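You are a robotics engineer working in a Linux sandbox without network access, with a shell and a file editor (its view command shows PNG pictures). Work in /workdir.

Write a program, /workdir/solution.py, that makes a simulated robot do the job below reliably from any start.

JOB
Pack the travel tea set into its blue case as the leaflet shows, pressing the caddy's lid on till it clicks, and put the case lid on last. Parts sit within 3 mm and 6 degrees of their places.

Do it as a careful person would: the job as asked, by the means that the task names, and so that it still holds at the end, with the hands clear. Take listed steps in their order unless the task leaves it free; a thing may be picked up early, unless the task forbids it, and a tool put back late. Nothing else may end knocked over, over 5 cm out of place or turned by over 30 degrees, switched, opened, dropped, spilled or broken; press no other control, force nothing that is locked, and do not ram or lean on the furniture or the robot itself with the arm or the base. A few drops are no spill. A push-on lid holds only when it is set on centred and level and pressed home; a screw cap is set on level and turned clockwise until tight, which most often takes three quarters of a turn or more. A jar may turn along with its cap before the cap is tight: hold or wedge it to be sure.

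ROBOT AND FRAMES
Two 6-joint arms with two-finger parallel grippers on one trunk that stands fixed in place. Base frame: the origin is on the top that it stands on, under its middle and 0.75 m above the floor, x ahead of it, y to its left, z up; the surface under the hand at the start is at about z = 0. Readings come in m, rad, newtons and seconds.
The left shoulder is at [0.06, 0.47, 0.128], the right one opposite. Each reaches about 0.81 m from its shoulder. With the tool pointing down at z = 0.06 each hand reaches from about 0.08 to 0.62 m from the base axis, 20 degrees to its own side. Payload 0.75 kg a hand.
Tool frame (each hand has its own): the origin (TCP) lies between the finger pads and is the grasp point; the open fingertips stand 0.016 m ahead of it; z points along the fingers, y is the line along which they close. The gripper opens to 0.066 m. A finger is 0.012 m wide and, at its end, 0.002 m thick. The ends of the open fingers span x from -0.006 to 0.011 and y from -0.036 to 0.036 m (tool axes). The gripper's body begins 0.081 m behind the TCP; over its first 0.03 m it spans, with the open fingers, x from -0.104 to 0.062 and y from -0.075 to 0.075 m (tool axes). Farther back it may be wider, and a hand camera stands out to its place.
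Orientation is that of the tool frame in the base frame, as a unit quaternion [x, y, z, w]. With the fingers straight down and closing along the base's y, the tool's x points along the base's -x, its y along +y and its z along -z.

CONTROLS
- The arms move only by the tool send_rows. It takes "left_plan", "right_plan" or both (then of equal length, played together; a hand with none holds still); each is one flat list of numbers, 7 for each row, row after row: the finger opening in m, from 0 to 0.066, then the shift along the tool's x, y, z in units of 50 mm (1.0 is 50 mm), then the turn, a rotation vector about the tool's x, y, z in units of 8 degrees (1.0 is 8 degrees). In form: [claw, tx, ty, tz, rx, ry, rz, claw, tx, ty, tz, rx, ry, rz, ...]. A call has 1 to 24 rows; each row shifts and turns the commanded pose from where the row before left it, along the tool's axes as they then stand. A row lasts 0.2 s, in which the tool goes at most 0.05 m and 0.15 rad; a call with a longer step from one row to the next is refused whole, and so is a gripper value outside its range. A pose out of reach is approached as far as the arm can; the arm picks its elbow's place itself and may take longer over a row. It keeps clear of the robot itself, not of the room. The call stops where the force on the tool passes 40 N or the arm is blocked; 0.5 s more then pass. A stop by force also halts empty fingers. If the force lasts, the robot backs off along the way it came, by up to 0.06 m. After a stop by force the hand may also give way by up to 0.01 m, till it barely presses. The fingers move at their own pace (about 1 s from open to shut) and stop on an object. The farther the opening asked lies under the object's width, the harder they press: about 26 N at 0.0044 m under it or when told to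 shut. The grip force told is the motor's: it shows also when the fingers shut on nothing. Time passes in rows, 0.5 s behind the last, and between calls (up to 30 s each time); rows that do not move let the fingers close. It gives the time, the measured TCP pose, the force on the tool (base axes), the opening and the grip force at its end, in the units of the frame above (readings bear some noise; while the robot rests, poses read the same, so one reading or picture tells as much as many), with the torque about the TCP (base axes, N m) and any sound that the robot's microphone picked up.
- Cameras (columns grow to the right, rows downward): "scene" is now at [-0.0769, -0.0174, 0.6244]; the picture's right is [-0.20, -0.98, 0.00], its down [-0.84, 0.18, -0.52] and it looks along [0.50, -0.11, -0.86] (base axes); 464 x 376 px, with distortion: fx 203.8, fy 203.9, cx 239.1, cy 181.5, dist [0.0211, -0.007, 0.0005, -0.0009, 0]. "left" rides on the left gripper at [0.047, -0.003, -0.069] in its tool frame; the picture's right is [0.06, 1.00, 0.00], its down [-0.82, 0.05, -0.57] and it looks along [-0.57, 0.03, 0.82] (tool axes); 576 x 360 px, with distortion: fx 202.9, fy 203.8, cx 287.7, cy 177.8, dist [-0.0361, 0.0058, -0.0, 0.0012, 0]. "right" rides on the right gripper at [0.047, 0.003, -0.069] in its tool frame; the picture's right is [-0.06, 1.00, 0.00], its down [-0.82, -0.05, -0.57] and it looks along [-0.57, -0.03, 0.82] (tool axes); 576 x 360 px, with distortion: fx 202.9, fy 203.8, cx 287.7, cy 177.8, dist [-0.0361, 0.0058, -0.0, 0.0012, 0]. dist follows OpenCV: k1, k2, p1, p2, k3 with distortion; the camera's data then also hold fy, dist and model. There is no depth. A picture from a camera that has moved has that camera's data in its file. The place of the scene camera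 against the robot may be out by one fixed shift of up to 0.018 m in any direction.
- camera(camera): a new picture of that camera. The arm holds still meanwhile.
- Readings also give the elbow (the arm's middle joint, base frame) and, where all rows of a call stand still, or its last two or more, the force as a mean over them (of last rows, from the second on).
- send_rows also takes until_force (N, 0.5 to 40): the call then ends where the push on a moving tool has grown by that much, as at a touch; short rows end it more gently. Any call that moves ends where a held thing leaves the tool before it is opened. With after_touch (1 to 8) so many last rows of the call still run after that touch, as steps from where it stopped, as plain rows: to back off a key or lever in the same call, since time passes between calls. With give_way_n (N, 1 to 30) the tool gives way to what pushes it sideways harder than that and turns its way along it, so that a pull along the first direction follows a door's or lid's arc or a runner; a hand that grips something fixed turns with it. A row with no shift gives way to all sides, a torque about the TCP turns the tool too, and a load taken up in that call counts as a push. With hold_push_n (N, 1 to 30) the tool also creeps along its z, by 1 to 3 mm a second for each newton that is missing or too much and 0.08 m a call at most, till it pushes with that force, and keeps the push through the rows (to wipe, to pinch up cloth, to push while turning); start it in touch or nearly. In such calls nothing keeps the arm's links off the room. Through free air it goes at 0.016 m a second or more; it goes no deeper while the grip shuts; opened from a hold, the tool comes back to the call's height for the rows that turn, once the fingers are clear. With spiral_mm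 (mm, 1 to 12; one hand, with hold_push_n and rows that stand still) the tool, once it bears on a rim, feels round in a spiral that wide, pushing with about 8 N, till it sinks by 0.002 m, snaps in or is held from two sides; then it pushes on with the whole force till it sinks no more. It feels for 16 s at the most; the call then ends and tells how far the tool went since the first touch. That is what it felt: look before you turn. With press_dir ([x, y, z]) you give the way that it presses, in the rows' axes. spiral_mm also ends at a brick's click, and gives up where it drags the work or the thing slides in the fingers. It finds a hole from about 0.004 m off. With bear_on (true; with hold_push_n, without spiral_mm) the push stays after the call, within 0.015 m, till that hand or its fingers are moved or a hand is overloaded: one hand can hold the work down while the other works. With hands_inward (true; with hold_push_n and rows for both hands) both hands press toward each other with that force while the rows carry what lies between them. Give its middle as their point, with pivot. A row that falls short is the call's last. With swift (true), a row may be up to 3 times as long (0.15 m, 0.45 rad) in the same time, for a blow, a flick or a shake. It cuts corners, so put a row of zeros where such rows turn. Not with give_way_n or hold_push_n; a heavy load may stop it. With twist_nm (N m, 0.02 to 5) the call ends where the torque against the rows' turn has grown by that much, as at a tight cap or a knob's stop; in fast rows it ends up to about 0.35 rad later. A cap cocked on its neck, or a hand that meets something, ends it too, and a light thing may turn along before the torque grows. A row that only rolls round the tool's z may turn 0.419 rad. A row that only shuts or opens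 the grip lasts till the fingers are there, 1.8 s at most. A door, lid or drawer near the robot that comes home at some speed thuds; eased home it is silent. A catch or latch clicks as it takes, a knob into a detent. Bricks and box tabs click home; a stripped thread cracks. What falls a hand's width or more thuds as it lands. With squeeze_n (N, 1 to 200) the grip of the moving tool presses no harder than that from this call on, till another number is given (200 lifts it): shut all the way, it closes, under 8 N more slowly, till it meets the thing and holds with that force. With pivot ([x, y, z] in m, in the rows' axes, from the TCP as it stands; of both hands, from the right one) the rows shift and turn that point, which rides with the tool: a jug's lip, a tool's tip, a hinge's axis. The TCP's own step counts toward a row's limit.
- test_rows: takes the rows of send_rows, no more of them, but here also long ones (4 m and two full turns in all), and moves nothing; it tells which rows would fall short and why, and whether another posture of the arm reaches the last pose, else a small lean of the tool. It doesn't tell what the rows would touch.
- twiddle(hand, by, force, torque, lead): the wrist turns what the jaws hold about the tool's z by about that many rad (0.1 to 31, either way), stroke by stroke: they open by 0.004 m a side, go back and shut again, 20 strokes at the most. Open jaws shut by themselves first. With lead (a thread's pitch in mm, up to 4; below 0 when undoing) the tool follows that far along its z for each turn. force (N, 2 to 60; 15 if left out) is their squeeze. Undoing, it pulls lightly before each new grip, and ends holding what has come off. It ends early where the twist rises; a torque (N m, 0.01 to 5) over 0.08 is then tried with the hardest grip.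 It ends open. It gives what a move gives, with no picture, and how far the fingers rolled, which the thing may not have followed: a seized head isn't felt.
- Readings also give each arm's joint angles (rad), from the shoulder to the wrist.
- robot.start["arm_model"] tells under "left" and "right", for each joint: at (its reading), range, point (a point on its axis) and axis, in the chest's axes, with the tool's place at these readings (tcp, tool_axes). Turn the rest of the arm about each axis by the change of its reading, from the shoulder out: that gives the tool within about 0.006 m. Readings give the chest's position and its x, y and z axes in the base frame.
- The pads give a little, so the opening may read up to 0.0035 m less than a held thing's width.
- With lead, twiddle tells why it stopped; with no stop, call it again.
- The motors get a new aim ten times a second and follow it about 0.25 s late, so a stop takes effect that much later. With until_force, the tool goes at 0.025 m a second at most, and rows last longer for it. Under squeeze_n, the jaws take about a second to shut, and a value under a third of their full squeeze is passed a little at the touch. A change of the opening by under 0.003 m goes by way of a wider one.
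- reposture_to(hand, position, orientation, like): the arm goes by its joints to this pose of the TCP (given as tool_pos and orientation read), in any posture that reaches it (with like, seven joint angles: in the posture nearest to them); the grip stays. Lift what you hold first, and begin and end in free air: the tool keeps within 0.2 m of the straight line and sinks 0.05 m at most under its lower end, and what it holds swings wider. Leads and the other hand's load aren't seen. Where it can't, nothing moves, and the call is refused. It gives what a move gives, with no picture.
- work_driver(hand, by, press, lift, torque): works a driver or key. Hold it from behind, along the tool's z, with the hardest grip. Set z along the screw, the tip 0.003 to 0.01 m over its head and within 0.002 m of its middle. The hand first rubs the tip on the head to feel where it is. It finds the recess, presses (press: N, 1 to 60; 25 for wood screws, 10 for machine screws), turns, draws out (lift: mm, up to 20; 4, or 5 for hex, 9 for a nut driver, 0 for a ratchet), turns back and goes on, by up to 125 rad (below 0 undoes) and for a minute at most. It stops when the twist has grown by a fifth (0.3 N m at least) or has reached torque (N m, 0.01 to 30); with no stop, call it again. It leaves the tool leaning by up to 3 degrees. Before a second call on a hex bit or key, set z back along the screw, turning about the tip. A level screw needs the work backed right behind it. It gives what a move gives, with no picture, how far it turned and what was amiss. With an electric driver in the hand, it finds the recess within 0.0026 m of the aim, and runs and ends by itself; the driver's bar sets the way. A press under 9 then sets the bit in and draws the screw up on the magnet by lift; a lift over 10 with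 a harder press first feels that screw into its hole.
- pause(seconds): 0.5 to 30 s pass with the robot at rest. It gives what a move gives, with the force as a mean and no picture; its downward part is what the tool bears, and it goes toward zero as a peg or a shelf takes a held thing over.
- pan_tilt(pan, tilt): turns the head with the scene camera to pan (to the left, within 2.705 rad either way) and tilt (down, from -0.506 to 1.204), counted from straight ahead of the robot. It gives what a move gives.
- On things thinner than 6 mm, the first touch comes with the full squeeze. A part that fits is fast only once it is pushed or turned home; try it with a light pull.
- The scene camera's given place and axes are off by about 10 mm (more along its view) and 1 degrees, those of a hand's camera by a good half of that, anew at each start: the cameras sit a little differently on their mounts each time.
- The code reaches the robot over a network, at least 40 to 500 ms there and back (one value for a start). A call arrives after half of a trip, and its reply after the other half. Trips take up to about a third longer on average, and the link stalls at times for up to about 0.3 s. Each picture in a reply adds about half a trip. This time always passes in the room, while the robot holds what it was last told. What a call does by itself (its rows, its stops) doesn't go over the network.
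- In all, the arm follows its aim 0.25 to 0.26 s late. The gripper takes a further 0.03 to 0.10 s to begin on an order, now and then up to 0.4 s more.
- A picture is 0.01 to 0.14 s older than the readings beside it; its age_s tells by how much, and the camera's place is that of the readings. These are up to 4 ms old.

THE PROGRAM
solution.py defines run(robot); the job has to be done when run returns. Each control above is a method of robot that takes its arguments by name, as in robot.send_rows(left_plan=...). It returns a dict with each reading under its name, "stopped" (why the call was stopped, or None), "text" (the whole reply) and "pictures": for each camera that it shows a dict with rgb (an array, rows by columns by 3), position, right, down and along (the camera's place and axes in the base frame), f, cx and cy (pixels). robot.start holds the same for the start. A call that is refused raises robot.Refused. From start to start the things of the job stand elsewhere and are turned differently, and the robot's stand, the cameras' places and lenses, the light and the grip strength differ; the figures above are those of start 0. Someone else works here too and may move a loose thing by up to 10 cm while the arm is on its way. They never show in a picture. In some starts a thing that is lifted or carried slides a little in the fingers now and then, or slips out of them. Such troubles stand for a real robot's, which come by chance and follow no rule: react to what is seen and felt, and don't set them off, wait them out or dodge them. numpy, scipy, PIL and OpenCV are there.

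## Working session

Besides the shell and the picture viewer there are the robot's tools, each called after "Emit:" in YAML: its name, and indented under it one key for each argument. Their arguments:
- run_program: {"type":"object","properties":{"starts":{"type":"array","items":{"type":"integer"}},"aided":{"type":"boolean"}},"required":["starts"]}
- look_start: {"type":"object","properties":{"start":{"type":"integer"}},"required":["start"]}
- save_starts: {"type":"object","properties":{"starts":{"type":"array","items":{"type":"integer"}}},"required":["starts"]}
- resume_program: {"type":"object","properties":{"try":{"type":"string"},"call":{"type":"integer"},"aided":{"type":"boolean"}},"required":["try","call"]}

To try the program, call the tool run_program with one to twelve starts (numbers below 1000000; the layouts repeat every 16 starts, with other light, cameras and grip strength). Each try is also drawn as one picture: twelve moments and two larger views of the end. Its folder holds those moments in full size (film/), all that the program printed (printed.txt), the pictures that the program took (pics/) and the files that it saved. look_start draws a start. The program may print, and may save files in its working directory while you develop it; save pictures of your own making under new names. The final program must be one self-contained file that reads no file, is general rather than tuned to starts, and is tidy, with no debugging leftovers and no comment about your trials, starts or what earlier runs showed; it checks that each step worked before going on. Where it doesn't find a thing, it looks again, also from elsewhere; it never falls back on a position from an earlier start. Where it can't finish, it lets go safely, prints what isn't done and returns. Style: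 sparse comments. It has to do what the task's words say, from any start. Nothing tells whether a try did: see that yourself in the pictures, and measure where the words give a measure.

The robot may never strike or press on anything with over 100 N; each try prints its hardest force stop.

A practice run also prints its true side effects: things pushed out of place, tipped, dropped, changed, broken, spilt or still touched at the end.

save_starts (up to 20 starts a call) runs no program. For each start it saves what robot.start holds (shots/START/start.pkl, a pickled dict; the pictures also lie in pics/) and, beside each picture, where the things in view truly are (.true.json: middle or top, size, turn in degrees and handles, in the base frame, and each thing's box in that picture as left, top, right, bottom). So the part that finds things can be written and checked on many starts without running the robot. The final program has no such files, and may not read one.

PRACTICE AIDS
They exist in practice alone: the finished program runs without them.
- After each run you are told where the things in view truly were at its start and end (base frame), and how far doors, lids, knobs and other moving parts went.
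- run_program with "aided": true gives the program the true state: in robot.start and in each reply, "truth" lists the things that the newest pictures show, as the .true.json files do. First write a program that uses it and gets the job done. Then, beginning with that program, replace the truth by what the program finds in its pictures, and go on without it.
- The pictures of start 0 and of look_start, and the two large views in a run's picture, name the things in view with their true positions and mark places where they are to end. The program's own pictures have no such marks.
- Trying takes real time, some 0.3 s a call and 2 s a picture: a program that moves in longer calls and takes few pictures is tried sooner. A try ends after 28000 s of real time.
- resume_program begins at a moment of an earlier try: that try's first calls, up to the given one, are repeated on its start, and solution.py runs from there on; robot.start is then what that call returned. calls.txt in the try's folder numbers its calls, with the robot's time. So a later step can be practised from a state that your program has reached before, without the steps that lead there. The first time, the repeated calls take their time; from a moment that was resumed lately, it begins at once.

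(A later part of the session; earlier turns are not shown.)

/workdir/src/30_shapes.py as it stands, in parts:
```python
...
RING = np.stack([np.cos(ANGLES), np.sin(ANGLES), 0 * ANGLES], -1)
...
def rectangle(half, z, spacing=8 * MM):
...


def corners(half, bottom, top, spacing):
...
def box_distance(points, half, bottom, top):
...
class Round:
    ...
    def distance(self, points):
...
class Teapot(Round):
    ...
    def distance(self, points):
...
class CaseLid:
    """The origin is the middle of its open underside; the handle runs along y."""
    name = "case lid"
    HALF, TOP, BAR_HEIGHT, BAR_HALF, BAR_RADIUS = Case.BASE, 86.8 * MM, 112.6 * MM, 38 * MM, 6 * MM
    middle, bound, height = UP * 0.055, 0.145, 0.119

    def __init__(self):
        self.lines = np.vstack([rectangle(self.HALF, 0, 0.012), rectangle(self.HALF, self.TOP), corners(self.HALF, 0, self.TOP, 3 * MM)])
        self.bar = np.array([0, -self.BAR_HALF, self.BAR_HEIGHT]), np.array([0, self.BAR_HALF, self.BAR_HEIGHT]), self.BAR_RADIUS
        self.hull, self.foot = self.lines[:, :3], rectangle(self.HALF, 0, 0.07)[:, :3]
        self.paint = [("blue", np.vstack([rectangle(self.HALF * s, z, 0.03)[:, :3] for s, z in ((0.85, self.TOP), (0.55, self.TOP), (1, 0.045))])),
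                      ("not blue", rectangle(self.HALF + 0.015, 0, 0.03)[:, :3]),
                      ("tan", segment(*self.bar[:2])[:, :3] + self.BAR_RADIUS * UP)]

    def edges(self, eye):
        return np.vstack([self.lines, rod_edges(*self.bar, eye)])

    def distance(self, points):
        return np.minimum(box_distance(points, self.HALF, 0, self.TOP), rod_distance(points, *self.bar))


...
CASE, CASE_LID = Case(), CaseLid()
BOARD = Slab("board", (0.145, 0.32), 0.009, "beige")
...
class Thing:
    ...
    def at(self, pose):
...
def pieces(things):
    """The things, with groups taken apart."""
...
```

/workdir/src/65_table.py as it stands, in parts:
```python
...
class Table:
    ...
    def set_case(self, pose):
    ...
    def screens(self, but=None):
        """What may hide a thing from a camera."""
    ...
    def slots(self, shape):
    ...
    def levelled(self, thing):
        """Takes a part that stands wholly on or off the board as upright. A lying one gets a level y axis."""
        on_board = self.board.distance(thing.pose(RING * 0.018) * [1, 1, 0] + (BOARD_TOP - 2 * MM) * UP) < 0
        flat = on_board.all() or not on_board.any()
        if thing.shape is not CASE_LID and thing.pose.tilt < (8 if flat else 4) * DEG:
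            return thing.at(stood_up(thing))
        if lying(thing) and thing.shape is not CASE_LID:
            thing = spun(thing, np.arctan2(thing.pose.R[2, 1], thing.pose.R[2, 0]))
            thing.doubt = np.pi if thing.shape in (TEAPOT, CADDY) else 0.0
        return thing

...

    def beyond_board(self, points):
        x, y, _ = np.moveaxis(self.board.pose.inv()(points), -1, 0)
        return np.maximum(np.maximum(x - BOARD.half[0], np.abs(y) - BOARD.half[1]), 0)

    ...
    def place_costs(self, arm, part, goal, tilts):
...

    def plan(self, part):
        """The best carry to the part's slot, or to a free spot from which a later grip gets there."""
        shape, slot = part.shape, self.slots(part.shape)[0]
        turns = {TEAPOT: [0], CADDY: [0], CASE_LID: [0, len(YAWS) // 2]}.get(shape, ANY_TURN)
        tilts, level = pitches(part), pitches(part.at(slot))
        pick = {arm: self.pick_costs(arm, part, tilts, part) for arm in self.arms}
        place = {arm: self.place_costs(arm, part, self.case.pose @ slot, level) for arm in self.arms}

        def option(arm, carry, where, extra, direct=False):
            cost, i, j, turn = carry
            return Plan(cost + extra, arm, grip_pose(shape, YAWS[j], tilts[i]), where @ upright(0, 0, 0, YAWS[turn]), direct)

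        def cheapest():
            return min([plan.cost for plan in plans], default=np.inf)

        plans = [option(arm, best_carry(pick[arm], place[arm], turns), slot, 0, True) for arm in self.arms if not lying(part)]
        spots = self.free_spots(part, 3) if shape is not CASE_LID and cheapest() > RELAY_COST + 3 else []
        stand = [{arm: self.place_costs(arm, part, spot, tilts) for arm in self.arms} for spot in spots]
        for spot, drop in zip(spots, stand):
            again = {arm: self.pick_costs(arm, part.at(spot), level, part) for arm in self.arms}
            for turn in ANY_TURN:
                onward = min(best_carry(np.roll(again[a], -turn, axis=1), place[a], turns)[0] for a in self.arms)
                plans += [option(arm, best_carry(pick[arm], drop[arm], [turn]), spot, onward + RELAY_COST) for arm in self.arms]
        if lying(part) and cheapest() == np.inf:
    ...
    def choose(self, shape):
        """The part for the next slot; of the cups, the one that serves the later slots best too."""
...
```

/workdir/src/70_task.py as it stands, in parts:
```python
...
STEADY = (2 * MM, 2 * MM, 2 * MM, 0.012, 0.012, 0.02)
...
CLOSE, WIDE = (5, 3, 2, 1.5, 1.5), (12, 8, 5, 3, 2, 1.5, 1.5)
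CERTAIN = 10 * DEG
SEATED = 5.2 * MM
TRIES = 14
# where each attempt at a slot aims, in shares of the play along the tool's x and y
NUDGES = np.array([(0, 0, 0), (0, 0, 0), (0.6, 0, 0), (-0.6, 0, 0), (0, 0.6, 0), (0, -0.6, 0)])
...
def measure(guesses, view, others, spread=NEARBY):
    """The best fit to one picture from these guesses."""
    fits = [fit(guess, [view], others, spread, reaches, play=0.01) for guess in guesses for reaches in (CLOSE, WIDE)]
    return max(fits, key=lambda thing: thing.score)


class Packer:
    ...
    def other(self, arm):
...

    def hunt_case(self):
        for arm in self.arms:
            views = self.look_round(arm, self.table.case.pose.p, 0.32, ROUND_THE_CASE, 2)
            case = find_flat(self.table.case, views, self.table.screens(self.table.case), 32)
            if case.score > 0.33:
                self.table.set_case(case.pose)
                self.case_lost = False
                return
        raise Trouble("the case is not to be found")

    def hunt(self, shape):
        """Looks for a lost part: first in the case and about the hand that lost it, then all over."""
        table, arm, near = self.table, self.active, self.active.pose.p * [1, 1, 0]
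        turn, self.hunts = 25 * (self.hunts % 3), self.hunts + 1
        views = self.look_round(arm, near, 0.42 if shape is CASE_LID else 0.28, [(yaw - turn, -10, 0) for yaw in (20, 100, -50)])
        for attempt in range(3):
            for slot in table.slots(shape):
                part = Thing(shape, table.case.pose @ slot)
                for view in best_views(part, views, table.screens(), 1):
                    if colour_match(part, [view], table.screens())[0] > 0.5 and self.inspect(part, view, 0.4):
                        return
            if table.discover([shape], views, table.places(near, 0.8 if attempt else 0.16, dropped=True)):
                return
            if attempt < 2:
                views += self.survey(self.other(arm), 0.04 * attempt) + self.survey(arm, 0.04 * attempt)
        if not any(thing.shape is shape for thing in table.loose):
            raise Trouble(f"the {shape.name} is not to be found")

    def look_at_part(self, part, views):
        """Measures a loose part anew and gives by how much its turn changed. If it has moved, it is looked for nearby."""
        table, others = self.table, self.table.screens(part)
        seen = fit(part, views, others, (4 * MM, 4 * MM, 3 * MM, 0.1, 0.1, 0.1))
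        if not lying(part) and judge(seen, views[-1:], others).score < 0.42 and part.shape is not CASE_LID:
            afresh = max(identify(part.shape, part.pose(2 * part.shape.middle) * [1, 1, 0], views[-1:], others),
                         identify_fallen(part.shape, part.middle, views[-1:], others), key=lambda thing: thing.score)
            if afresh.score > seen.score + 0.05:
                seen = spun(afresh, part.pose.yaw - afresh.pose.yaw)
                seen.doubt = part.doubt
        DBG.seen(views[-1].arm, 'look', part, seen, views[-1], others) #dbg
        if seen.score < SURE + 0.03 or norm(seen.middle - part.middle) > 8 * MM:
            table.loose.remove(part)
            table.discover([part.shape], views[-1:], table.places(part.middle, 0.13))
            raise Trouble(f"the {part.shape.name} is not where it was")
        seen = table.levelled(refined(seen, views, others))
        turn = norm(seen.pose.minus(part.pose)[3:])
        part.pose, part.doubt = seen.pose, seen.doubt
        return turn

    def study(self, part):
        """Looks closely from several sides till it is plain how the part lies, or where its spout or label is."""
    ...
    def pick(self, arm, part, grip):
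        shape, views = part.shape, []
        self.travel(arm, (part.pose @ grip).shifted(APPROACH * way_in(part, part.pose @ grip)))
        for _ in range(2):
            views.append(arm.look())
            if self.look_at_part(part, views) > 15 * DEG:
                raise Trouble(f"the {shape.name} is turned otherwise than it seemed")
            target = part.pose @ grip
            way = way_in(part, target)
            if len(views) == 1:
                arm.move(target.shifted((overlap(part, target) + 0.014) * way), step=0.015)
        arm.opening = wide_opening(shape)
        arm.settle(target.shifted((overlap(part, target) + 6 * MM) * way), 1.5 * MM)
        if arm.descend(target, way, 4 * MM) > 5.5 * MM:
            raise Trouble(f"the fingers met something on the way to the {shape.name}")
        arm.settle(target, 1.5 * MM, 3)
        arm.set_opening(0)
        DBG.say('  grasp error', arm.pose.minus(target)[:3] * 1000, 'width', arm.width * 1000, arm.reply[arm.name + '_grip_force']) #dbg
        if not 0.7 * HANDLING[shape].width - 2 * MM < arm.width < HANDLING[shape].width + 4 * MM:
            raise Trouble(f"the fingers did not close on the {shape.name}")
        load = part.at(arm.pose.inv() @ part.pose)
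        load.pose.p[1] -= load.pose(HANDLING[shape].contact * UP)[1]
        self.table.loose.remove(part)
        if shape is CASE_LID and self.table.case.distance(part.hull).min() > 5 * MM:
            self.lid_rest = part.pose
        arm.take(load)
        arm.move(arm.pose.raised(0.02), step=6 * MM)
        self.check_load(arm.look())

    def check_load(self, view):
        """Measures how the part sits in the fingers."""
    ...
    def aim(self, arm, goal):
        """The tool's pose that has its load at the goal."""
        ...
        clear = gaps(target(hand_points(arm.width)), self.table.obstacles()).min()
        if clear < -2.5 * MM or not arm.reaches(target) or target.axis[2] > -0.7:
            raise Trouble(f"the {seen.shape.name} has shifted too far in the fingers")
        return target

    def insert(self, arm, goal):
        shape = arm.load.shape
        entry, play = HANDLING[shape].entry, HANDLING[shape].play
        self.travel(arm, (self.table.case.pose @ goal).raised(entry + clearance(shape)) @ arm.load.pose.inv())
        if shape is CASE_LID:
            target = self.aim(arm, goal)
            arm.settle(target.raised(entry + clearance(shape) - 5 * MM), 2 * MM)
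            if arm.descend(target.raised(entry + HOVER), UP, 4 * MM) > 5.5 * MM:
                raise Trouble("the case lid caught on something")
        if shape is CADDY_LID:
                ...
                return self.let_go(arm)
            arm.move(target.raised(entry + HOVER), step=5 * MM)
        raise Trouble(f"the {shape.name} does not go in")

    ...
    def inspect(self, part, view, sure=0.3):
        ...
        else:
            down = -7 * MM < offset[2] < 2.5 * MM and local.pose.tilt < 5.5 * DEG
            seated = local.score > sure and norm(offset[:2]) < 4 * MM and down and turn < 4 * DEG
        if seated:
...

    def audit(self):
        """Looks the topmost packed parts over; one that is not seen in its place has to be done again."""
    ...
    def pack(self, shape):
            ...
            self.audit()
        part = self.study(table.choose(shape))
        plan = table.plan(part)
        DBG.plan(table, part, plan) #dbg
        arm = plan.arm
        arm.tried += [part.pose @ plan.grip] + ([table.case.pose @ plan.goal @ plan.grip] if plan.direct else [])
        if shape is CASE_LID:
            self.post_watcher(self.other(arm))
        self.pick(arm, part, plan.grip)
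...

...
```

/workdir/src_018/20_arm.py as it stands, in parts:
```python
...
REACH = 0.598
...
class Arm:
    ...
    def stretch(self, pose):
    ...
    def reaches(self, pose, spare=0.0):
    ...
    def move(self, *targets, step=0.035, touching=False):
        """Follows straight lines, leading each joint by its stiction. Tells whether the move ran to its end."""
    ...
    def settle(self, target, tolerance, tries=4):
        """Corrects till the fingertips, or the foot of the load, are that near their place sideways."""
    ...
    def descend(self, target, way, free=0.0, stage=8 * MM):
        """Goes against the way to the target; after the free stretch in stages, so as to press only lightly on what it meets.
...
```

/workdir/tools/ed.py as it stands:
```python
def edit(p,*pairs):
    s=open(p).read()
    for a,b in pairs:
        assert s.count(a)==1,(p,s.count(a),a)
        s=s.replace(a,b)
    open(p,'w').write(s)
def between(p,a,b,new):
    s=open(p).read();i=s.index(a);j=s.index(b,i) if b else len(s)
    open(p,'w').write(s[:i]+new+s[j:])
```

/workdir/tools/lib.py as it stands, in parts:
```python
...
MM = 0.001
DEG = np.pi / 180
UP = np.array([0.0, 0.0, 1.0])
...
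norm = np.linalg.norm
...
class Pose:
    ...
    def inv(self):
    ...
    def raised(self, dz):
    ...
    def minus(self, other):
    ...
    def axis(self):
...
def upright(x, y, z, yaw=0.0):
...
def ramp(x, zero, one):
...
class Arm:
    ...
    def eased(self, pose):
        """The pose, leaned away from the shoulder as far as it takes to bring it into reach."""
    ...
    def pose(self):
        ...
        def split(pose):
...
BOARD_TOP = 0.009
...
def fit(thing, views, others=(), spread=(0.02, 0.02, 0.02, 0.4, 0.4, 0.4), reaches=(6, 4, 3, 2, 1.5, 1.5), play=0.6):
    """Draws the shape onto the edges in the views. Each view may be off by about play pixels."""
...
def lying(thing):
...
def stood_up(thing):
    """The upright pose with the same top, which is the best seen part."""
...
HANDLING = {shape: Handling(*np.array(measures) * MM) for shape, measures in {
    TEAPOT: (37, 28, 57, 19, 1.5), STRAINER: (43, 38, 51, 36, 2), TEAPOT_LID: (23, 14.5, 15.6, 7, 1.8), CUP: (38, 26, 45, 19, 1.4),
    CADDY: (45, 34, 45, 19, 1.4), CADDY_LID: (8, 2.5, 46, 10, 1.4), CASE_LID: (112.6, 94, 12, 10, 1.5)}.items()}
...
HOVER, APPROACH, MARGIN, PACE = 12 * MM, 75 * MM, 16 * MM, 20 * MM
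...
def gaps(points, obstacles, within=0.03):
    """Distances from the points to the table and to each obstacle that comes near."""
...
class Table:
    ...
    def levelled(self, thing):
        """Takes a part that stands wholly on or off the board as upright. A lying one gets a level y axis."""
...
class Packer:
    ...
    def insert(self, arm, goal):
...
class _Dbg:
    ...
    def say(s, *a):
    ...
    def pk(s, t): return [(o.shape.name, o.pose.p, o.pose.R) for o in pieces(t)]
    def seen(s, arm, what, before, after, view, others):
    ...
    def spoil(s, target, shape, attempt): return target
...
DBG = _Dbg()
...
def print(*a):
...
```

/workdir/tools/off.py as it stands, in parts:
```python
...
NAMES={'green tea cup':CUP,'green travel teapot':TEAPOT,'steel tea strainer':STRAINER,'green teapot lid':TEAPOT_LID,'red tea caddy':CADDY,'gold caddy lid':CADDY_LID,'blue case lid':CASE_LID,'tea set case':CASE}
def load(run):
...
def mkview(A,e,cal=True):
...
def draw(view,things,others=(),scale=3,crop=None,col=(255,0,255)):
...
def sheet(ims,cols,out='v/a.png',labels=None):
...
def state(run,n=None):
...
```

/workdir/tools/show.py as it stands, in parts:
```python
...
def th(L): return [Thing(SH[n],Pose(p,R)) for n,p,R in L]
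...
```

View /workdir/v/a.png

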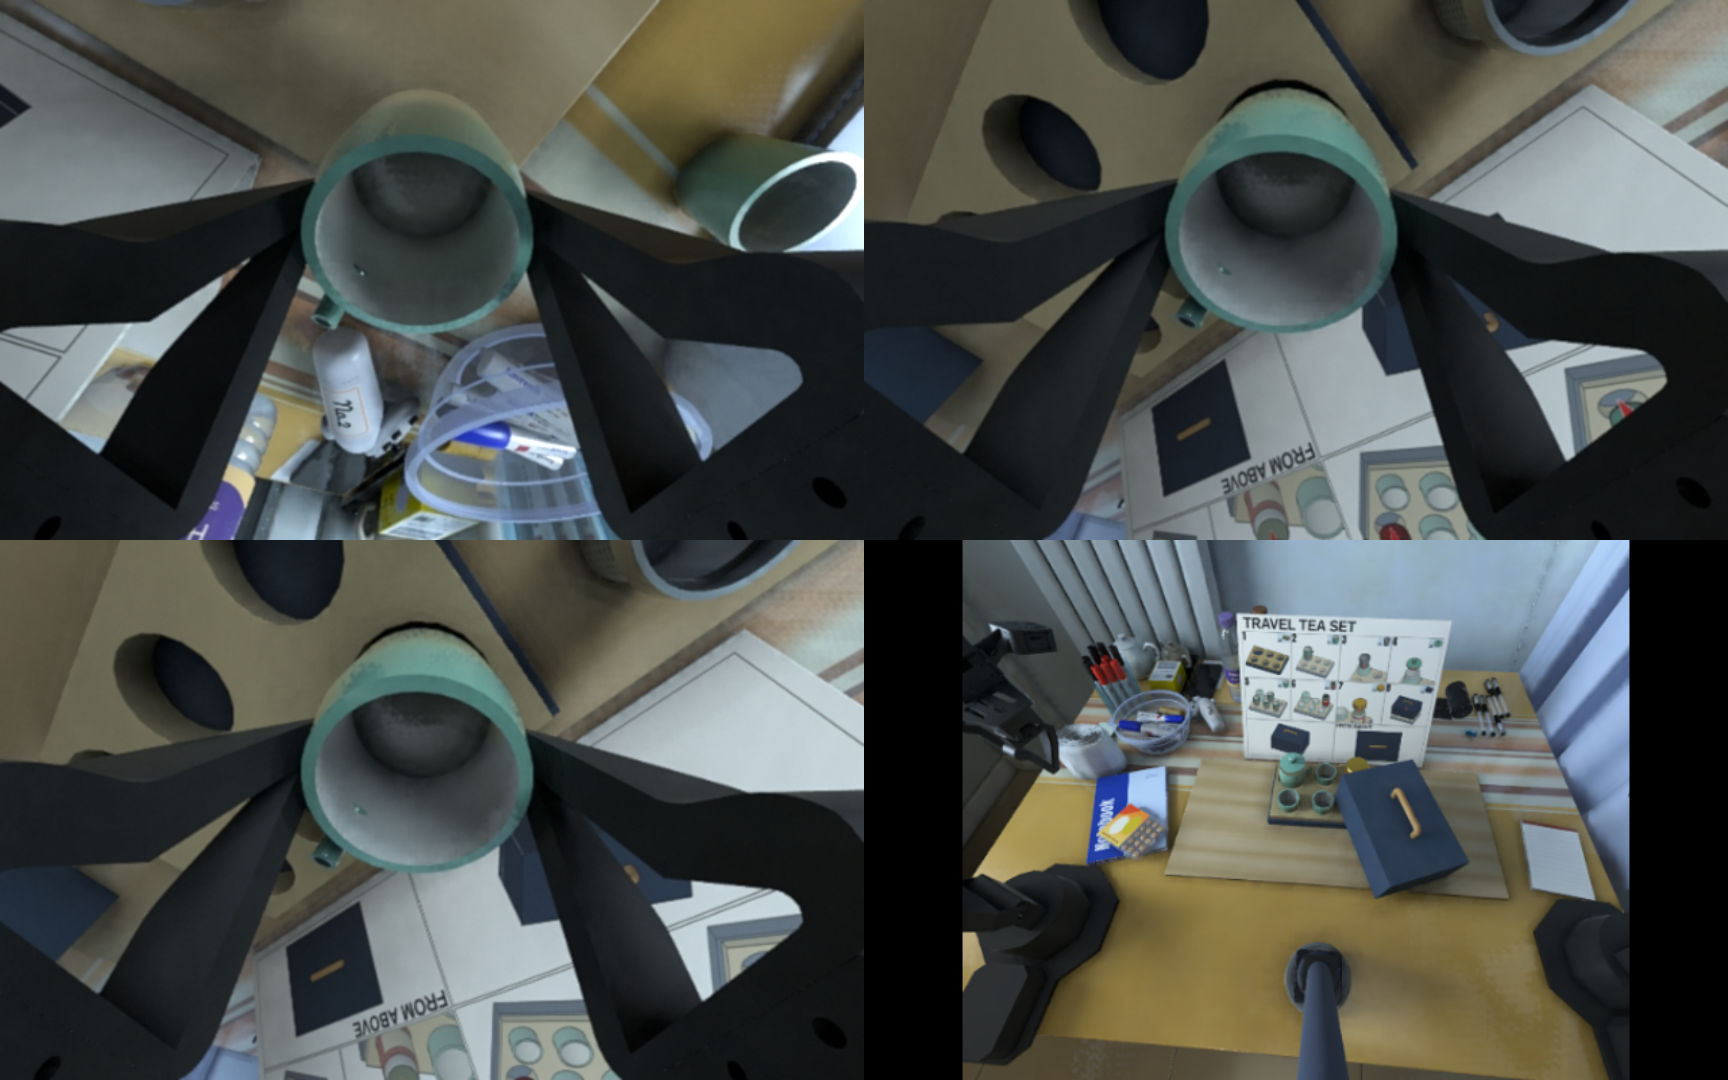

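```bash
cd /workdir && for s in 31 38; do echo == $s; grep -B9 "teapot lid has shifted" runs/019_start$s/debug.txt | cut -c1-170; done; echo == 33; grep -B22 -A6 "strainer does not sit" runs/019_start33/debug.txt | cut -c1-170
```

```text
== 31
 190    down 0.00 [-0.0 -0.3 -0.2] [ 1.6 -0.7  3.2]
 191   grasp error [-0.2 -0.9  0.8] width 14.10 25.90
 193   #28 hand teapot lid s=0.52 n=34 [ 0.2 -0.7  0.9] [-0.1 -0.1  0.0] [2.8 0.2 8.4]
 193   low 16 [ 26.0  26.0  26.0  26.0  26.0  26.0  26.0  26.0  32.0  58.0 100.0 100.0 101.0 101.0 101.0  96.0]
 198   #29 hand teapot lid s=0.37 n=25 [-0.2  0.0 -0.1] [-0.2  0.1  0.0] [2.6 0.1 8.5]
 198   #29 case case s=0.66 n=261 [-0.2  0.4  0.2] [-0.1  0.1  0.0]
 199   hover error [ 0.2 -0.8 -0.3  0.1  0.1  0.1]
 199   #30 hand teapot lid s=0.38 n=26 [ 1.2 -0.4  0.3] [ -2.3 -15.6  -0.3] [1.3 0.1 8.5]
 199   #30 case case s=0.64 n=237 [-0.0  0.1  0.3] [-0.1 -0.1  0.0]
 199 PRINT the teapot lid has shifted too far in the fingers
== 38
 233    down 0.00 [-0.3 -0.5  0.7] [-0.5 -1.9  2.6]
 234   grasp error [-0.1 -0.7  1.5] width 14.30 33.30
 235   #34 hand teapot lid s=0.57 n=39 [0.3 0.3 0.6] [ 0.3 -0.3  0.0] [ 2.1  0.2 10.2]
 235   low 22 [ 45.0  45.0  45.0  45.0  45.0  45.0  26.0  26.0  26.0  26.0  26.0  26.0  26.0  26.0  26.0  25.0  46.0 100.0 101.0 101.0 101.0  96.0]
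 242   #35 hand teapot lid s=0.47 n=32 [-0.1  0.2  1.3] [-2.6 -1.8  0.1] [2.6 0.2 8.8]
 242   #35 case case s=0.61 n=202 [ 0.2  0.5 -0.1] [-0.1  0.1  0.1]
 246   hover error [ 1.9  0.7  2.8 -1.7 -1.3  0.5]
 246   #36 hand teapot lid s=0.47 n=32 [ 0.1 -0.0 -0.2] [ 0.0 -0.1  0.3] [2.5 0.2 9.0]
 246   #36 case case s=0.63 n=201 [ 0.1  0.5 -0.2] [0.1 0.4 0.0]
 246 PRINT the teapot lid has shifted too far in the fingers
--
 272   #39 look teapot lid s=0.64 n=166 [-0.1 -0.1  0.6] [ 0.2  0.2 -0.0]
 275    free [ 0.1  0.0 14.3] [1.3 0.7 3.3]
 276    down 7.17 [-0.0  0.3  7.6] [1.8 0.7 3.1]
 277    down 0.00 [-0.2 -0.1 -0.2] [1.2 0.3 3.2]
 279   grasp error [0.2 0.4 0.8] width 13.70 33.50
 280   #40 hand teapot lid s=0.45 n=29 [-0.2  0.4  1.2] [ 0.5  0.3 -0.0] [ 2.1 -0.3  8.1]
 280   low 13 [ 26.0  32.0  57.0  57.0  57.0  53.0  65.0 104.0 104.0 104.0 102.0 102.0  96.0]
 284   #41 hand teapot lid s=0.36 n=24 [-0.2 -0.0 -1.9] [  0.5 -13.1   0.1] [-0.3 -0.3 10.2]
 284   #41 case case s=0.62 n=260 [0.2 0.4 0.9] [-0.1  0.3  0.0]
 284 PRINT the teapot lid has shifted too far in the fingers
== 33
 180   hover error [-0.3 -0.0  2.3 -0.1 -0.1 -0.1]
 180   #26 hand strainer s=0.50 n=62 [0.0 0.0 0.0] [0.0 0.0 0.0] [ 3.5  0.1 12.3]
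 180   #26 case case s=0.54 n=210 [ 0.5  0.1 -0.2] [0.0 0.1 0.1]
 182   hover error [-0.4 -0.7 -0.0 -0.1 -0.1 -0.1]
 183    free [-0.3 -0.7 41.0] [ 1.7 -1.2  2.8]
 184    down 37.62 [ 0.8  0.4 37.7] [  9.3 -13.1   2.1]
 185    down 34.20 [ 1.5  0.2 35.5] [ 1.0 -1.5  2.7]
 186    down 30.78 [-0.3  0.4 29.5] [ 2.6 -2.7  2.7]
 188    down 26.25 [-0.6 -0.6 27.0] [ 0.3 -2.4  3.5]
 189    down 22.97 [ 0.3 -0.2 23.3] [-0.1 -1.9  3.2]
 190    down 19.69 [-0.4  0.3 19.4] [  9.7 -13.3  -0.1]
 191    down 16.20 [-0.8 -0.2 15.2] [ 1.8 -2.9  2.2]
 192    down 12.13 [ 0.3  0.8 10.9] [-1.8  2.6  0.1]
 193    down 8.20 [0.9 0.5 8.6] [ 2.6 -2.9  2.2]
 194    down 5.47 [ 0.1 -0.4  6.6] [ 2.3 -1.3  3.4]
 196    down 2.73 [-0.2 -0.3  3.6] [ 2.1 -1.2  3.4]
 197    down 0.00 [-0.1 -0.9  3.5] [-2.7  2.4  6.2]
 198   left 0.55
 202   level 0.31 0.77
 202   #27 set strainer s=0.31 n=41 [-0.4  2.1  2.5] [0.1 0.0 0.0]
 202   #27 case case s=0.59 n=258 [ 0.6 -0.1  0.0] [0.0 0.1 0.0]
 202   seated [-0.4  1.0  2.6] 0.18 0.00
 202 PRINT the strainer does not sit right
 202 checkpoint 113 strainer
 202 PLAN strainer at [381.9  27.7  40.0] tilt 0 left cost 3.6 pitch 9 yaw 77->77 direct
 210   #28 look strainer s=0.37 n=53 [ 0.6 -0.5 -2.8] [ 1.7  4.7 -0.0]
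 213   #29 look strainer s=0.31 n=80 [-2.2  1.1 -0.3] [1.9 5.0 0.0]
 217    free [ 0.3 -0.1  9.5] [ 1.7 -1.7  3.3]
 218    down 4.73 [ 0.8 -0.2  5.9] [ 0.7 -2.4  3.7]
```

```bash
cd /workdir && for s in 31 40 30; do echo == $s; grep -B3 -E "PRINT the (cup|caddy lid|teapot lid) is (not where|turned)" runs/019_start$s/debug.txt | cut -c1-170; done
```

```text
== 31
 382 PLAN cup at [300.0  10.8  56.7] tilt 18 left cost 2.1 pitch 9 yaw -151->60 direct
 394   #56 look cup s=0.64 n=0 [  7.7  12.4 -42.4] [  9.7 -12.0  -0.2]
 394   discover cup:0.67 [259.4  97.6   7.0]
 394 PRINT the cup is not where it was
--
 400   #57 look cup s=0.66 n=80 [-1.0  0.2 -0.4] [ 2.5  2.9 -0.0]
 401   #58 look cup s=0.27 n=87 [ 0.3 -0.1  1.3] [0.3 0.4 0.0]
 401   discover
 401 PRINT the cup is not where it was
--
 508 PLAN cup at [183.7 -84.3   8.3] tilt 19 right cost 1.6 pitch 0 yaw 77->135 direct
 518   #74 look cup s=0.60 n=0 [ 2.1 -7.2  8.3] [-24.2   6.9   4.2]
 518   discover cup:0.42 [184.8 -97.4  16.3]
 518 PRINT the cup is not where it was
== 40
 367 PLAN cup at [303.4  85.6  52.6] tilt 30 right cost 2.6 pitch 9 yaw 166->-60 direct
 382   #52 look cup s=0.37 n=0 [ -6.9   7.3 -22.2] [21.6 34.0  2.9]
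 382   discover
 382 PRINT the cup is not where it was
--
 402 PLAN cup at [384.5   4.9  46.1] tilt 0 left cost 1.9 pitch -9 yaw -60->-135 direct
 415   #56 look cup s=0.68 n=0 [  7.2  -4.3 -32.4] [-3.2 -0.1 -0.0]
 415   discover
 415 PRINT the cup is not where it was
== 30
 302 PLAN teapot lid at [251.5 100.8  50.8] tilt 12 left cost 0.5 pitch 9 yaw -45->76 direct
 309   #46 look teapot lid s=0.00 n=4 [-0.3 -3.7  1.5] [3.0 1.6 0.2]
 309   discover teapot lid:0.54 [163.7  89.4   6.1]
 309 PRINT the teapot lid is not where it was
--
 568 checkpoint 375 caddy lid
 568 PLAN caddy lid at [ 220.1 -118.6    8.0] tilt 0 right cost 5.8 pitch 0 yaw 60->-75 direct
 574   #83 look caddy lid s=0.37 n=0 [-0.1 -0.9  3.3] [ 11.9 -17.0   0.0]
 574 PRINT the caddy lid is turned otherwise than it seemed
```

```bash
cd /workdir && cat > tools/mshow.py <<'E'
# mshow.py run:n ... : overlays from several runs, with the true tilt
import sys;sys.path.insert(0,'/workdir/tools')
from show import *
ims=[];lab=[];C={}
for a in sys.argv[1:]:
    r,n=a.split(':');n=int(n);r=glob.glob('/workdir/runs/*'+r)[-1]
    d,A=C[r]=C.get(r) or load(r)
    v=mkview(A,d['log'][n]);F=[f for f in d['fits'] if f['n']==n]
    v.rgb=np.clip(v.rgb*(115/np.percentile(v.rgb[:200],70)),0,255).astype(np.uint8)
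    T=[t for f in F[:1] for t in th(f['after'])]
    tr=min([t for t in d['log'][n]['truth'] or [] if T and NAMES.get(t['name']) is T[0].shape],key=lambda t:norm(np.array(t['centre'])-T[0].middle),default=None)
    ims.append(draw(v,T,scale=2)[:480,336:816]);lab.append(a[-10:]+' '+' '.join('%s %.2f'%(f['what'],f['score']) for f in F[:1])+(' tilt %.0f true %s d%s'%(T[0].pose.tilt/DEG,tr['tilt'],((T[0].middle-tr['centre'])*1000).round().astype(int)) if tr else ''))
sheet(ims,min(4,len(ims)),labels=lab)
E
python3 tools/mshow.py 019_start31:29 019_start31:30 019_start38:41 019_start33:27 019_start31:57 019_start31:58 019_start30:83 019_start30:84; grep -A12 "caddy lid is turned" runs/019_start30/debug.txt | cut -c1-150
```

```text
 574 PRINT the caddy lid is turned otherwise than it seemed
 574 checkpoint 377 caddy lid
 574 PLAN caddy lid at [ 222.1 -118.0   11.7] tilt 21 right cost 5.8 pitch -16 yaw -135->105 direct
 582   #84 look caddy lid s=0.50 n=35 [-0.2  1.2 -0.3] [-4.1  9.9  0.9]
 584   #85 look caddy lid s=0.41 n=48 [-0.1 -0.9 -1.5] [-4.2  3.1 -0.0]
 587    free [-0.3 -0.5 13.7] [-0.5  1.5  3.0]
 589    down 6.86 [0.3 0.4 6.2] [0.8 2.0 2.5]
 590    down 0.00 [-0.8  0.3 -0.7] [-1.0 -2.0  2.2]
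 592   grasp error [-1.4 -1.1 -1.5] width 45.30 32.30
 593   #86 hand caddy lid s=0.47 n=27 [ 0.8 -0.1 -0.9] [-1.8  2.2  0.0] [ 4.6  0.6 11.7]
 593   low 20 [27.0 27.0 47.0 69.0 71.0 74.0 74.0 75.0 76.0 76.0 76.0 89.0 93.0 95.0 95.0 95.0 96.0 96.0 96.0 91.0]
 599   #87 hand caddy lid s=0.48 n=28 [ 0.4  0.1 -0.1] [-0.3  0.7  0.0] [ 4.6  0.2 11.8]
 599   #87 case case s=0.44 n=284 [ 0.4  0.0 -0.3] [ 0.1 -0.3 -0.2]
```

View /workdir/v/a.png

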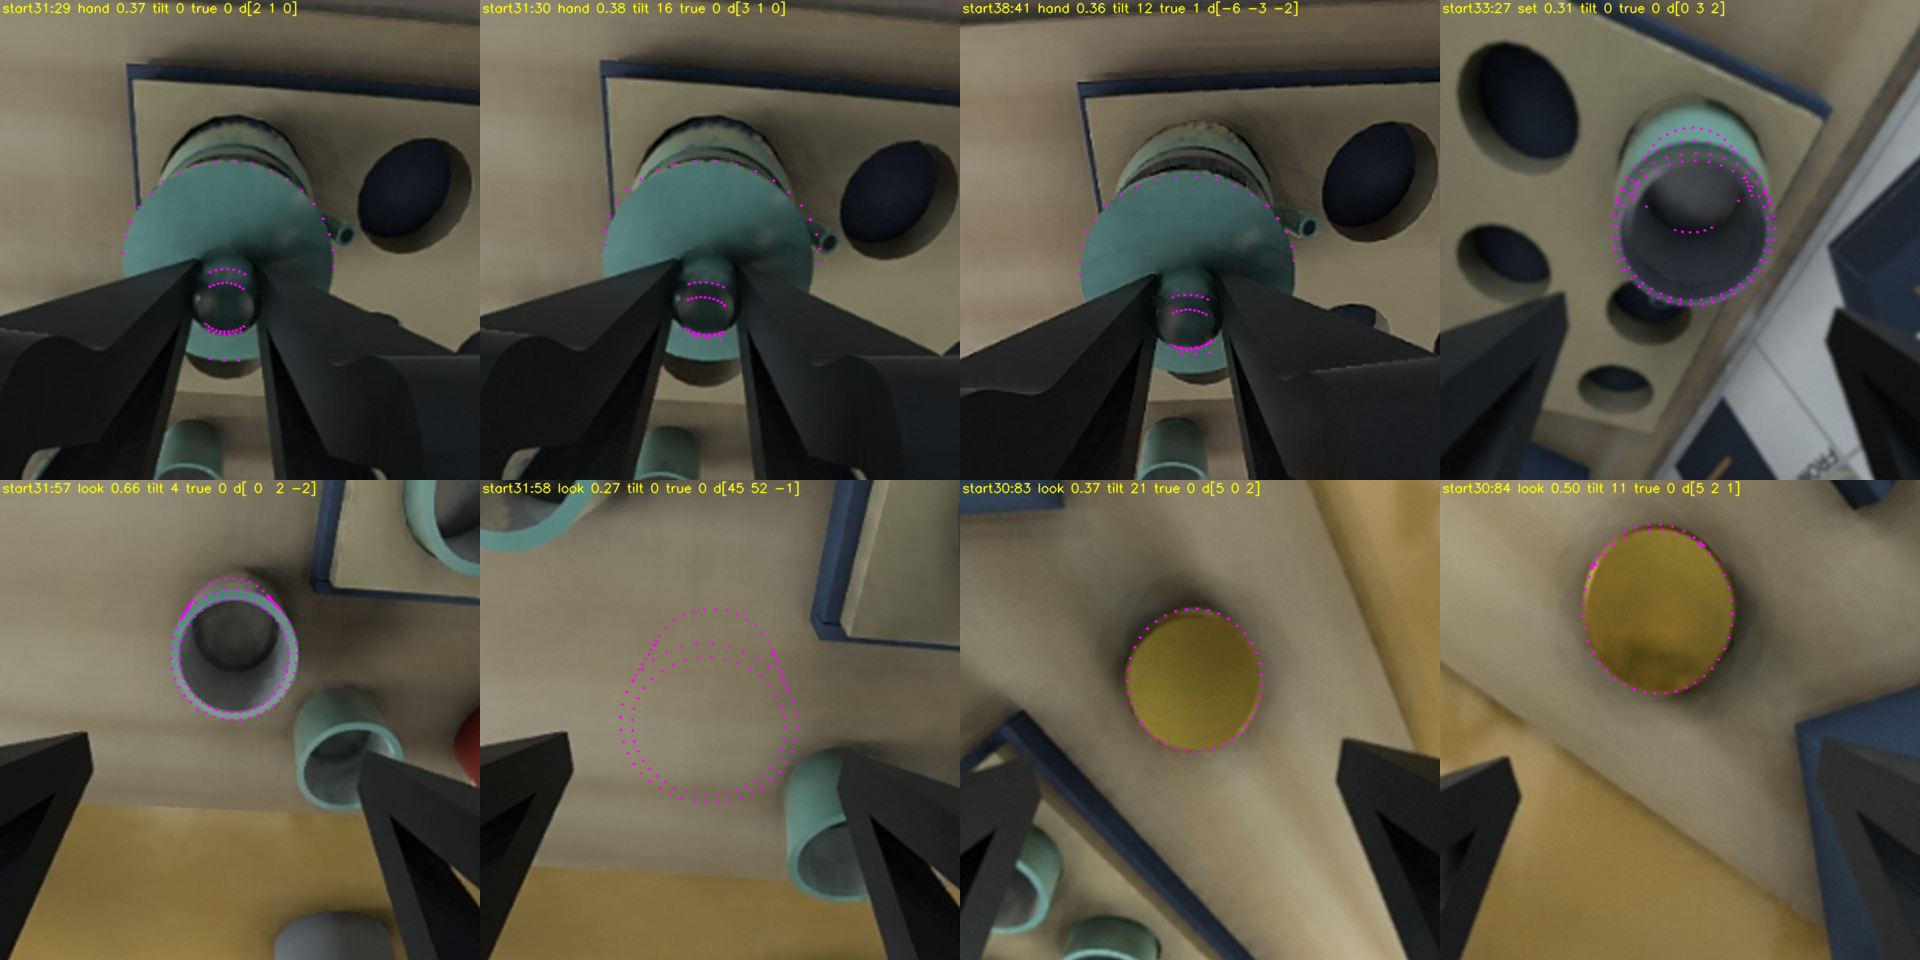

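```bash
cd /workdir && rm -rf src_019 && cp -r src src_019 && python3 - <<'E'
import sys;sys.path.insert(0,'tools')
from ed import *
edit('src/30_shapes.py',
('''    middle, bound, height = UP * 0.055, 0.145, 0.119

    def __init__(self):
        self.lines = np.vstack([rectangle(self.HALF, 0, 0.012), rectangle(self.HALF, self.TOP), corners(self.HALF, 0, self.TOP, 3 * MM)])
''','''    BLOOM = 0.7 * MM  # the dark box looks that much smaller than it is
    middle, bound, height = UP * 0.055, 0.145, 0.119

    def __init__(self):
        half, top = self.HALF - self.BLOOM, self.TOP - self.BLOOM
        self.body = half, 0, top
        self.lines = np.vstack([rectangle(half, 0, 0.012), rectangle(half, top), corners(*self.body, 3 * MM)])
'''),
('''box_distance(points, self.HALF, 0, self.TOP), rod''','''box_distance(points, *self.body), rod'''))
edit('src/65_table.py',
('''        """Takes a part that stands wholly on or off the board as upright. A lying one gets a level y axis."""
        on_board = self.board.distance(thing.pose(RING * 0.018) * [1, 1, 0] + (BOARD_TOP - 2 * MM) * UP) < 0
        flat = on_board.all() or not on_board.any()
        if thing.shape is not CASE_LID and thing.pose.tilt < (8 if flat else 4) * DEG:
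            return thing.at(stood_up(thing))
        if lying(thing) and thing.shape is not CASE_LID:
''','''        """Takes a part with nothing to lean on as upright. A lying one gets a level y axis."""
        if thing.shape is CASE_LID:
            return thing
        edge = abs((np.abs(self.board.pose.inv()(thing.pose.p)[:2]) - BOARD.half).max())
        near = [other for other in pieces(self.screens()) if norm(other.middle - thing.middle) > 0.015]
        alone = edge > 0.036 and gaps(thing.hull, near)[1:].min(initial=1) > 6 * MM and not self.beyond_board(thing.middle)
        if thing.pose.tilt < (28 if alone else 8 if edge > 0.018 else 4) * DEG:
            return thing.at(stood_up(thing))
        if lying(thing):
'''),
('''    def plan(self, part):
        """The best carry to the part's slot, or to a free spot from which a later grip gets there."""
''','''    def plan(self, part, aside=None):
        """The best carry to the part's slot, or to a free spot from which a later grip gets there, or to the place aside."""
'''),
('''self.place_costs(arm, part, self.case.pose @ slot, level) for arm in self.arms}

        def option''','''self.place_costs(arm, part, aside or self.case.pose @ slot, level) for arm in self.arms}

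        def option'''),
('''turns), slot, 0, True) for arm''','''turns), aside or slot, 0, not aside) for arm'''),
('''    def beyond_board(self, points):''','''    def at_case(self, thing):
        return self.case.distance(thing.hull).min() < 0.012

    def beyond_board(self, points):'''))
edit('src/70_task.py',
('''    """The best fit to one picture from these guesses."""
    fits = [fit(guess, [view], others, spread, reaches, play=0.01) for guess in guesses for reaches in (CLOSE, WIDE)]
    return max(fits, key=lambda thing: thing.score)
''','''    """The best fit to one picture from these guesses; one far from the first guess has to be clearly better."""
    fits = [fit(guess, [view], others, spread, reaches, play=0.01) for guess in guesses for reaches in (CLOSE, WIDE)]
    return max(fits, key=lambda thing: thing.score - 0.1 * ramp(norm(thing.hull - guesses[0].hull, axis=1).max(), 0, 9 * MM))
'''),
('''    def hunt_case(self):
        for arm''','''    def hunt_case(self):
        self.case_lost = False
        for arm'''),
('''                self.table.set_case(case.pose)
                self.case_lost = False
                return
''','''                return self.table.set_case(case.pose)
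'''),
('''            for slot in table.slots(shape):
                part = Thing''','''            for slot in table.slots(shape) if shape is not CASE_LID else ():
                part = Thing'''),
('''(4 * MM, 4 * MM, 3 * MM, 0.1, 0.1, 0.1))
''','''(4 * MM, 4 * MM, 3 * MM, 0.1, 0.1, 0.1))
        seen.score = min(seen.score, fit(seen, views[-1:], others, STEADY, CLOSE[2:]).score + 0.08)
'''),
('''        if shape is CASE_LID and self.table.case.distance(part.hull).min() > 5 * MM:
            self.lid_rest = part.pose
''','''        if shape is CASE_LID and not self.table.at_case(part):
            self.lid_rest = self.lid_rest or part.pose
'''),
('''        if clear < -2.5 * MM or not arm.reaches(target) or target.axis[2] > -0.7:
''','''        if clear < -2.5 * MM or not arm.reaches(target, -0.01 if arm.stretch(target) > REACH else 0) or target.axis[2] > -0.7:
'''),
('''        entry, play = HANDLING[shape].entry, HANDLING[shape].play
''','''        entry, play = HANDLING[shape].entry, HANDLING[shape].play
        hover = entry + (LID_HOVER if shape is CASE_LID else HOVER)
'''),
('''            if arm.descend(target.raised(entry + HOVER), UP, 4 * MM) > 5.5 * MM:
''','''            if arm.descend(target.raised(hover), UP, 4 * MM) > 5.5 * MM:
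'''),
('''            for _ in range(2):
                target = self.aim(arm, goal) @ Pose(nudge * play)
                target = DBG.spoil(target, shape, attempt) #dbg
                arm.settle(target.raised(entry + 8 * MM), play / 2)
                DBG.say('  hover error', arm.pose.minus(target.raised(entry + 8 * MM)) * [1000, 1000, 1000, 57, 57, 57]) #dbg
''','''            for height in (hover - 4 * MM, entry + 8 * MM):
                target = self.aim(arm, goal) @ Pose(nudge * play)
                target = DBG.spoil(target, shape, attempt) #dbg
                arm.settle(target.raised(height), play / 2)
                DBG.say('  hover error', arm.pose.minus(target.raised(height)) * [1000, 1000, 1000, 57, 57, 57]) #dbg
'''),
('''            arm.move(target.raised(entry + HOVER), step=5 * MM)
''','''            arm.move(target.raised(hover), step=5 * MM)
'''),
('''SEATED = 5.2 * MM
''','''SEATED = 5.2 * MM
LID_HOVER = 22 * MM  # lower down, the case lid's rim can't be told from the case's in a picture
'''),
('''offset[2] < 2.5 * MM and''','''offset[2] < max(2.5 * MM, HANDLING[shape].entry / 6) and'''),
('''        if shape is CASE_LID:
            self.audit()
        part = self.study(table.choose(shape))
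        plan = table.plan(part)
''','''        part = self.study(table.choose(shape))
        aside = self.lid_rest if shape is CASE_LID and table.at_case(part) else None
        closing = shape is CASE_LID and not aside
        if closing:
            self.audit()
        plan = table.plan(part, aside)
'''),
('''        if shape is CASE_LID:
            self.post_watcher''','''        if closing:
            self.post_watcher'''))
E
grep -n "def reaches" -A7 src/20_arm.py
```

```text
67:    def reaches(self, pose, spare=0.0):
68-        if not 0.2 < self.stretch(pose) < REACH - spare:
69-            return False
70-        q = self.joints_for(pose)
71-        within = np.all((q > self.limits[:, 0] + 0.08 + 10 * spare) & (q < self.limits[:, 1] - 0.08 - 10 * spare))
72-        return bool(within and q[4] > 0.35 and abs(q[3]) < 1.5)
73-
74-    def eased(self, pose):
```

```bash
cd /workdir && python3 - <<'E'
import sys;sys.path.insert(0,'tools')
from ed import *
edit('src/70_task.py',
('''        if clear < -2.5 * MM or not arm.reaches(target, -0.01 if arm.stretch(target) > REACH else 0) or target.axis[2] > -0.7:
''','''        eased = arm.eased(target)
        if clear < -2.5 * MM or not arm.reaches(eased) or eased.axis @ target.axis < np.cos(3.5 * DEG) or target.axis[2] > -0.7:
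'''))
E
cat > /tmp/treg.py <<'E'
import sys;sys.path.insert(0,'/workdir/tools')
from show import *
from multiprocessing import Pool
def one(r):
    d,A=load(r);out=[];_,pk=state(r[-11:],min(d['states']));T=pk.table
    for f in d['fits']:
        if f['what'] not in('look','hand'): continue
        e=d['log'][f['n']];a=th(f['after'])[0];b=th(f['before'])[0];oth=th(f['others'])
        tr=min([t for t in e['truth'] or [] if NAMES.get(t['name']) is a.shape],key=lambda t:norm(np.array(t['centre'])-a.middle),default=None)
        if not tr: continue
        v=mkview(A,e);far=norm(np.array(tr['centre'])-a.middle)
        if f['what']=='look':
            s=fit(a,[v],oth,STEADY,CLOSE[2:]).score
            T.loose=[o for o in oth if isinstance(o.shape,Round) or o.shape is CASE_LID];lv=T.levelled(a)
            out.append(('look',r[-11:],f['n'],a.shape.name,f['score'],s,far,a.pose.tilt/DEG,lv.pose.tilt/DEG,tr['tilt']))
        else:
            class Arm_: pass
            v.arm.load=b.at(v.tool.inv()@b.pose);s=pk.check_load(v)
            out.append(('hand',r[-11:],f['n'],a.shape.name,f['score'],s.score,far,a.pose.tilt/DEG,s.pose.tilt/DEG,tr['tilt']))
    return out
if __name__=='__main__':
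    R=sum(Pool(8).map(one,sorted(glob.glob('/workdir/runs/01[69]_start*'))),[])
    pickle.dump(R,open('/tmp/treg.pkl','wb'))
    fm=lambda x:' '.join('%.2f'%y if isinstance(y,float) else str(y) for y in x)
    print('last view weak:');[print(' ',fm(x)) for x in R if x[0]=='look' and x[5]+.08<.33 and x[4]>.2]
    print('look tilt off:');[print(' ',fm(x)) for x in R if x[0]=='look' and x[4]>.28 and (abs(x[8]-x[9])>6 or (x[7]>8 and x[8]<.1))]
    print('hand tilt off:');[print(' ',fm(x)) for x in R if x[0]=='hand' and max(abs(x[8]-x[9]),abs(x[7]-x[9]))>6]
    print(len(R))
E
nproc; timeout 550 python3 /tmp/treg.py
```

```text
2
last view weak:
  look 016_start26 51 cup 0.25 0.00 0.05 0.36 0.00 0
  look 019_start31 58 cup 0.27 0.02 0.07 0.50 0.00 0
  look 019_start35 35 strainer 0.33 0.22 0.01 2.96 0.00 0
look tilt off:
  look 016_start14 62 caddy lid 0.50 0.48 0.01 8.37 0.00 0
  look 016_start18 51 cup 0.56 0.54 0.01 17.17 17.17 26
  look 016_start26 64 caddy lid 0.30 0.59 0.00 8.91 0.00 0
  look 019_start29 97 caddy lid 0.53 0.53 0.01 9.31 0.00 0
  look 019_start29 98 caddy lid 0.43 0.32 0.01 8.69 0.00 0
  look 019_start30 83 caddy lid 0.37 0.39 0.01 20.72 0.00 0
  look 019_start30 84 caddy lid 0.50 0.50 0.01 10.54 0.00 0
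  look 019_start38 92 caddy lid 0.55 0.55 0.01 8.71 0.00 0
  look 019_start40 21 strainer 0.39 0.39 0.01 8.72 0.00 0
  look 019_start40 52 cup 0.37 0.48 0.02 70.11 70.11 0
  look 019_start40 98 caddy lid 0.57 0.59 0.01 9.10 0.00 0
  look 019_start40 99 caddy lid 0.46 0.35 0.01 9.29 0.00 0
hand tilt off:
  hand 019_start31 30 teapot lid 0.38 0.37 0.00 15.63 0.41 0
  hand 019_start33 30 strainer 0.41 0.37 0.00 7.27 2.72 0
  hand 019_start33 31 strainer 0.41 0.41 0.00 0.59 0.59 7
  hand 019_start33 32 strainer 0.41 0.39 0.00 9.15 0.44 7
  hand 019_start38 41 teapot lid 0.36 0.35 0.01 12.29 0.51 1
  hand 019_start38 42 teapot lid 0.45 0.39 0.01 12.73 0.48 12
860
```

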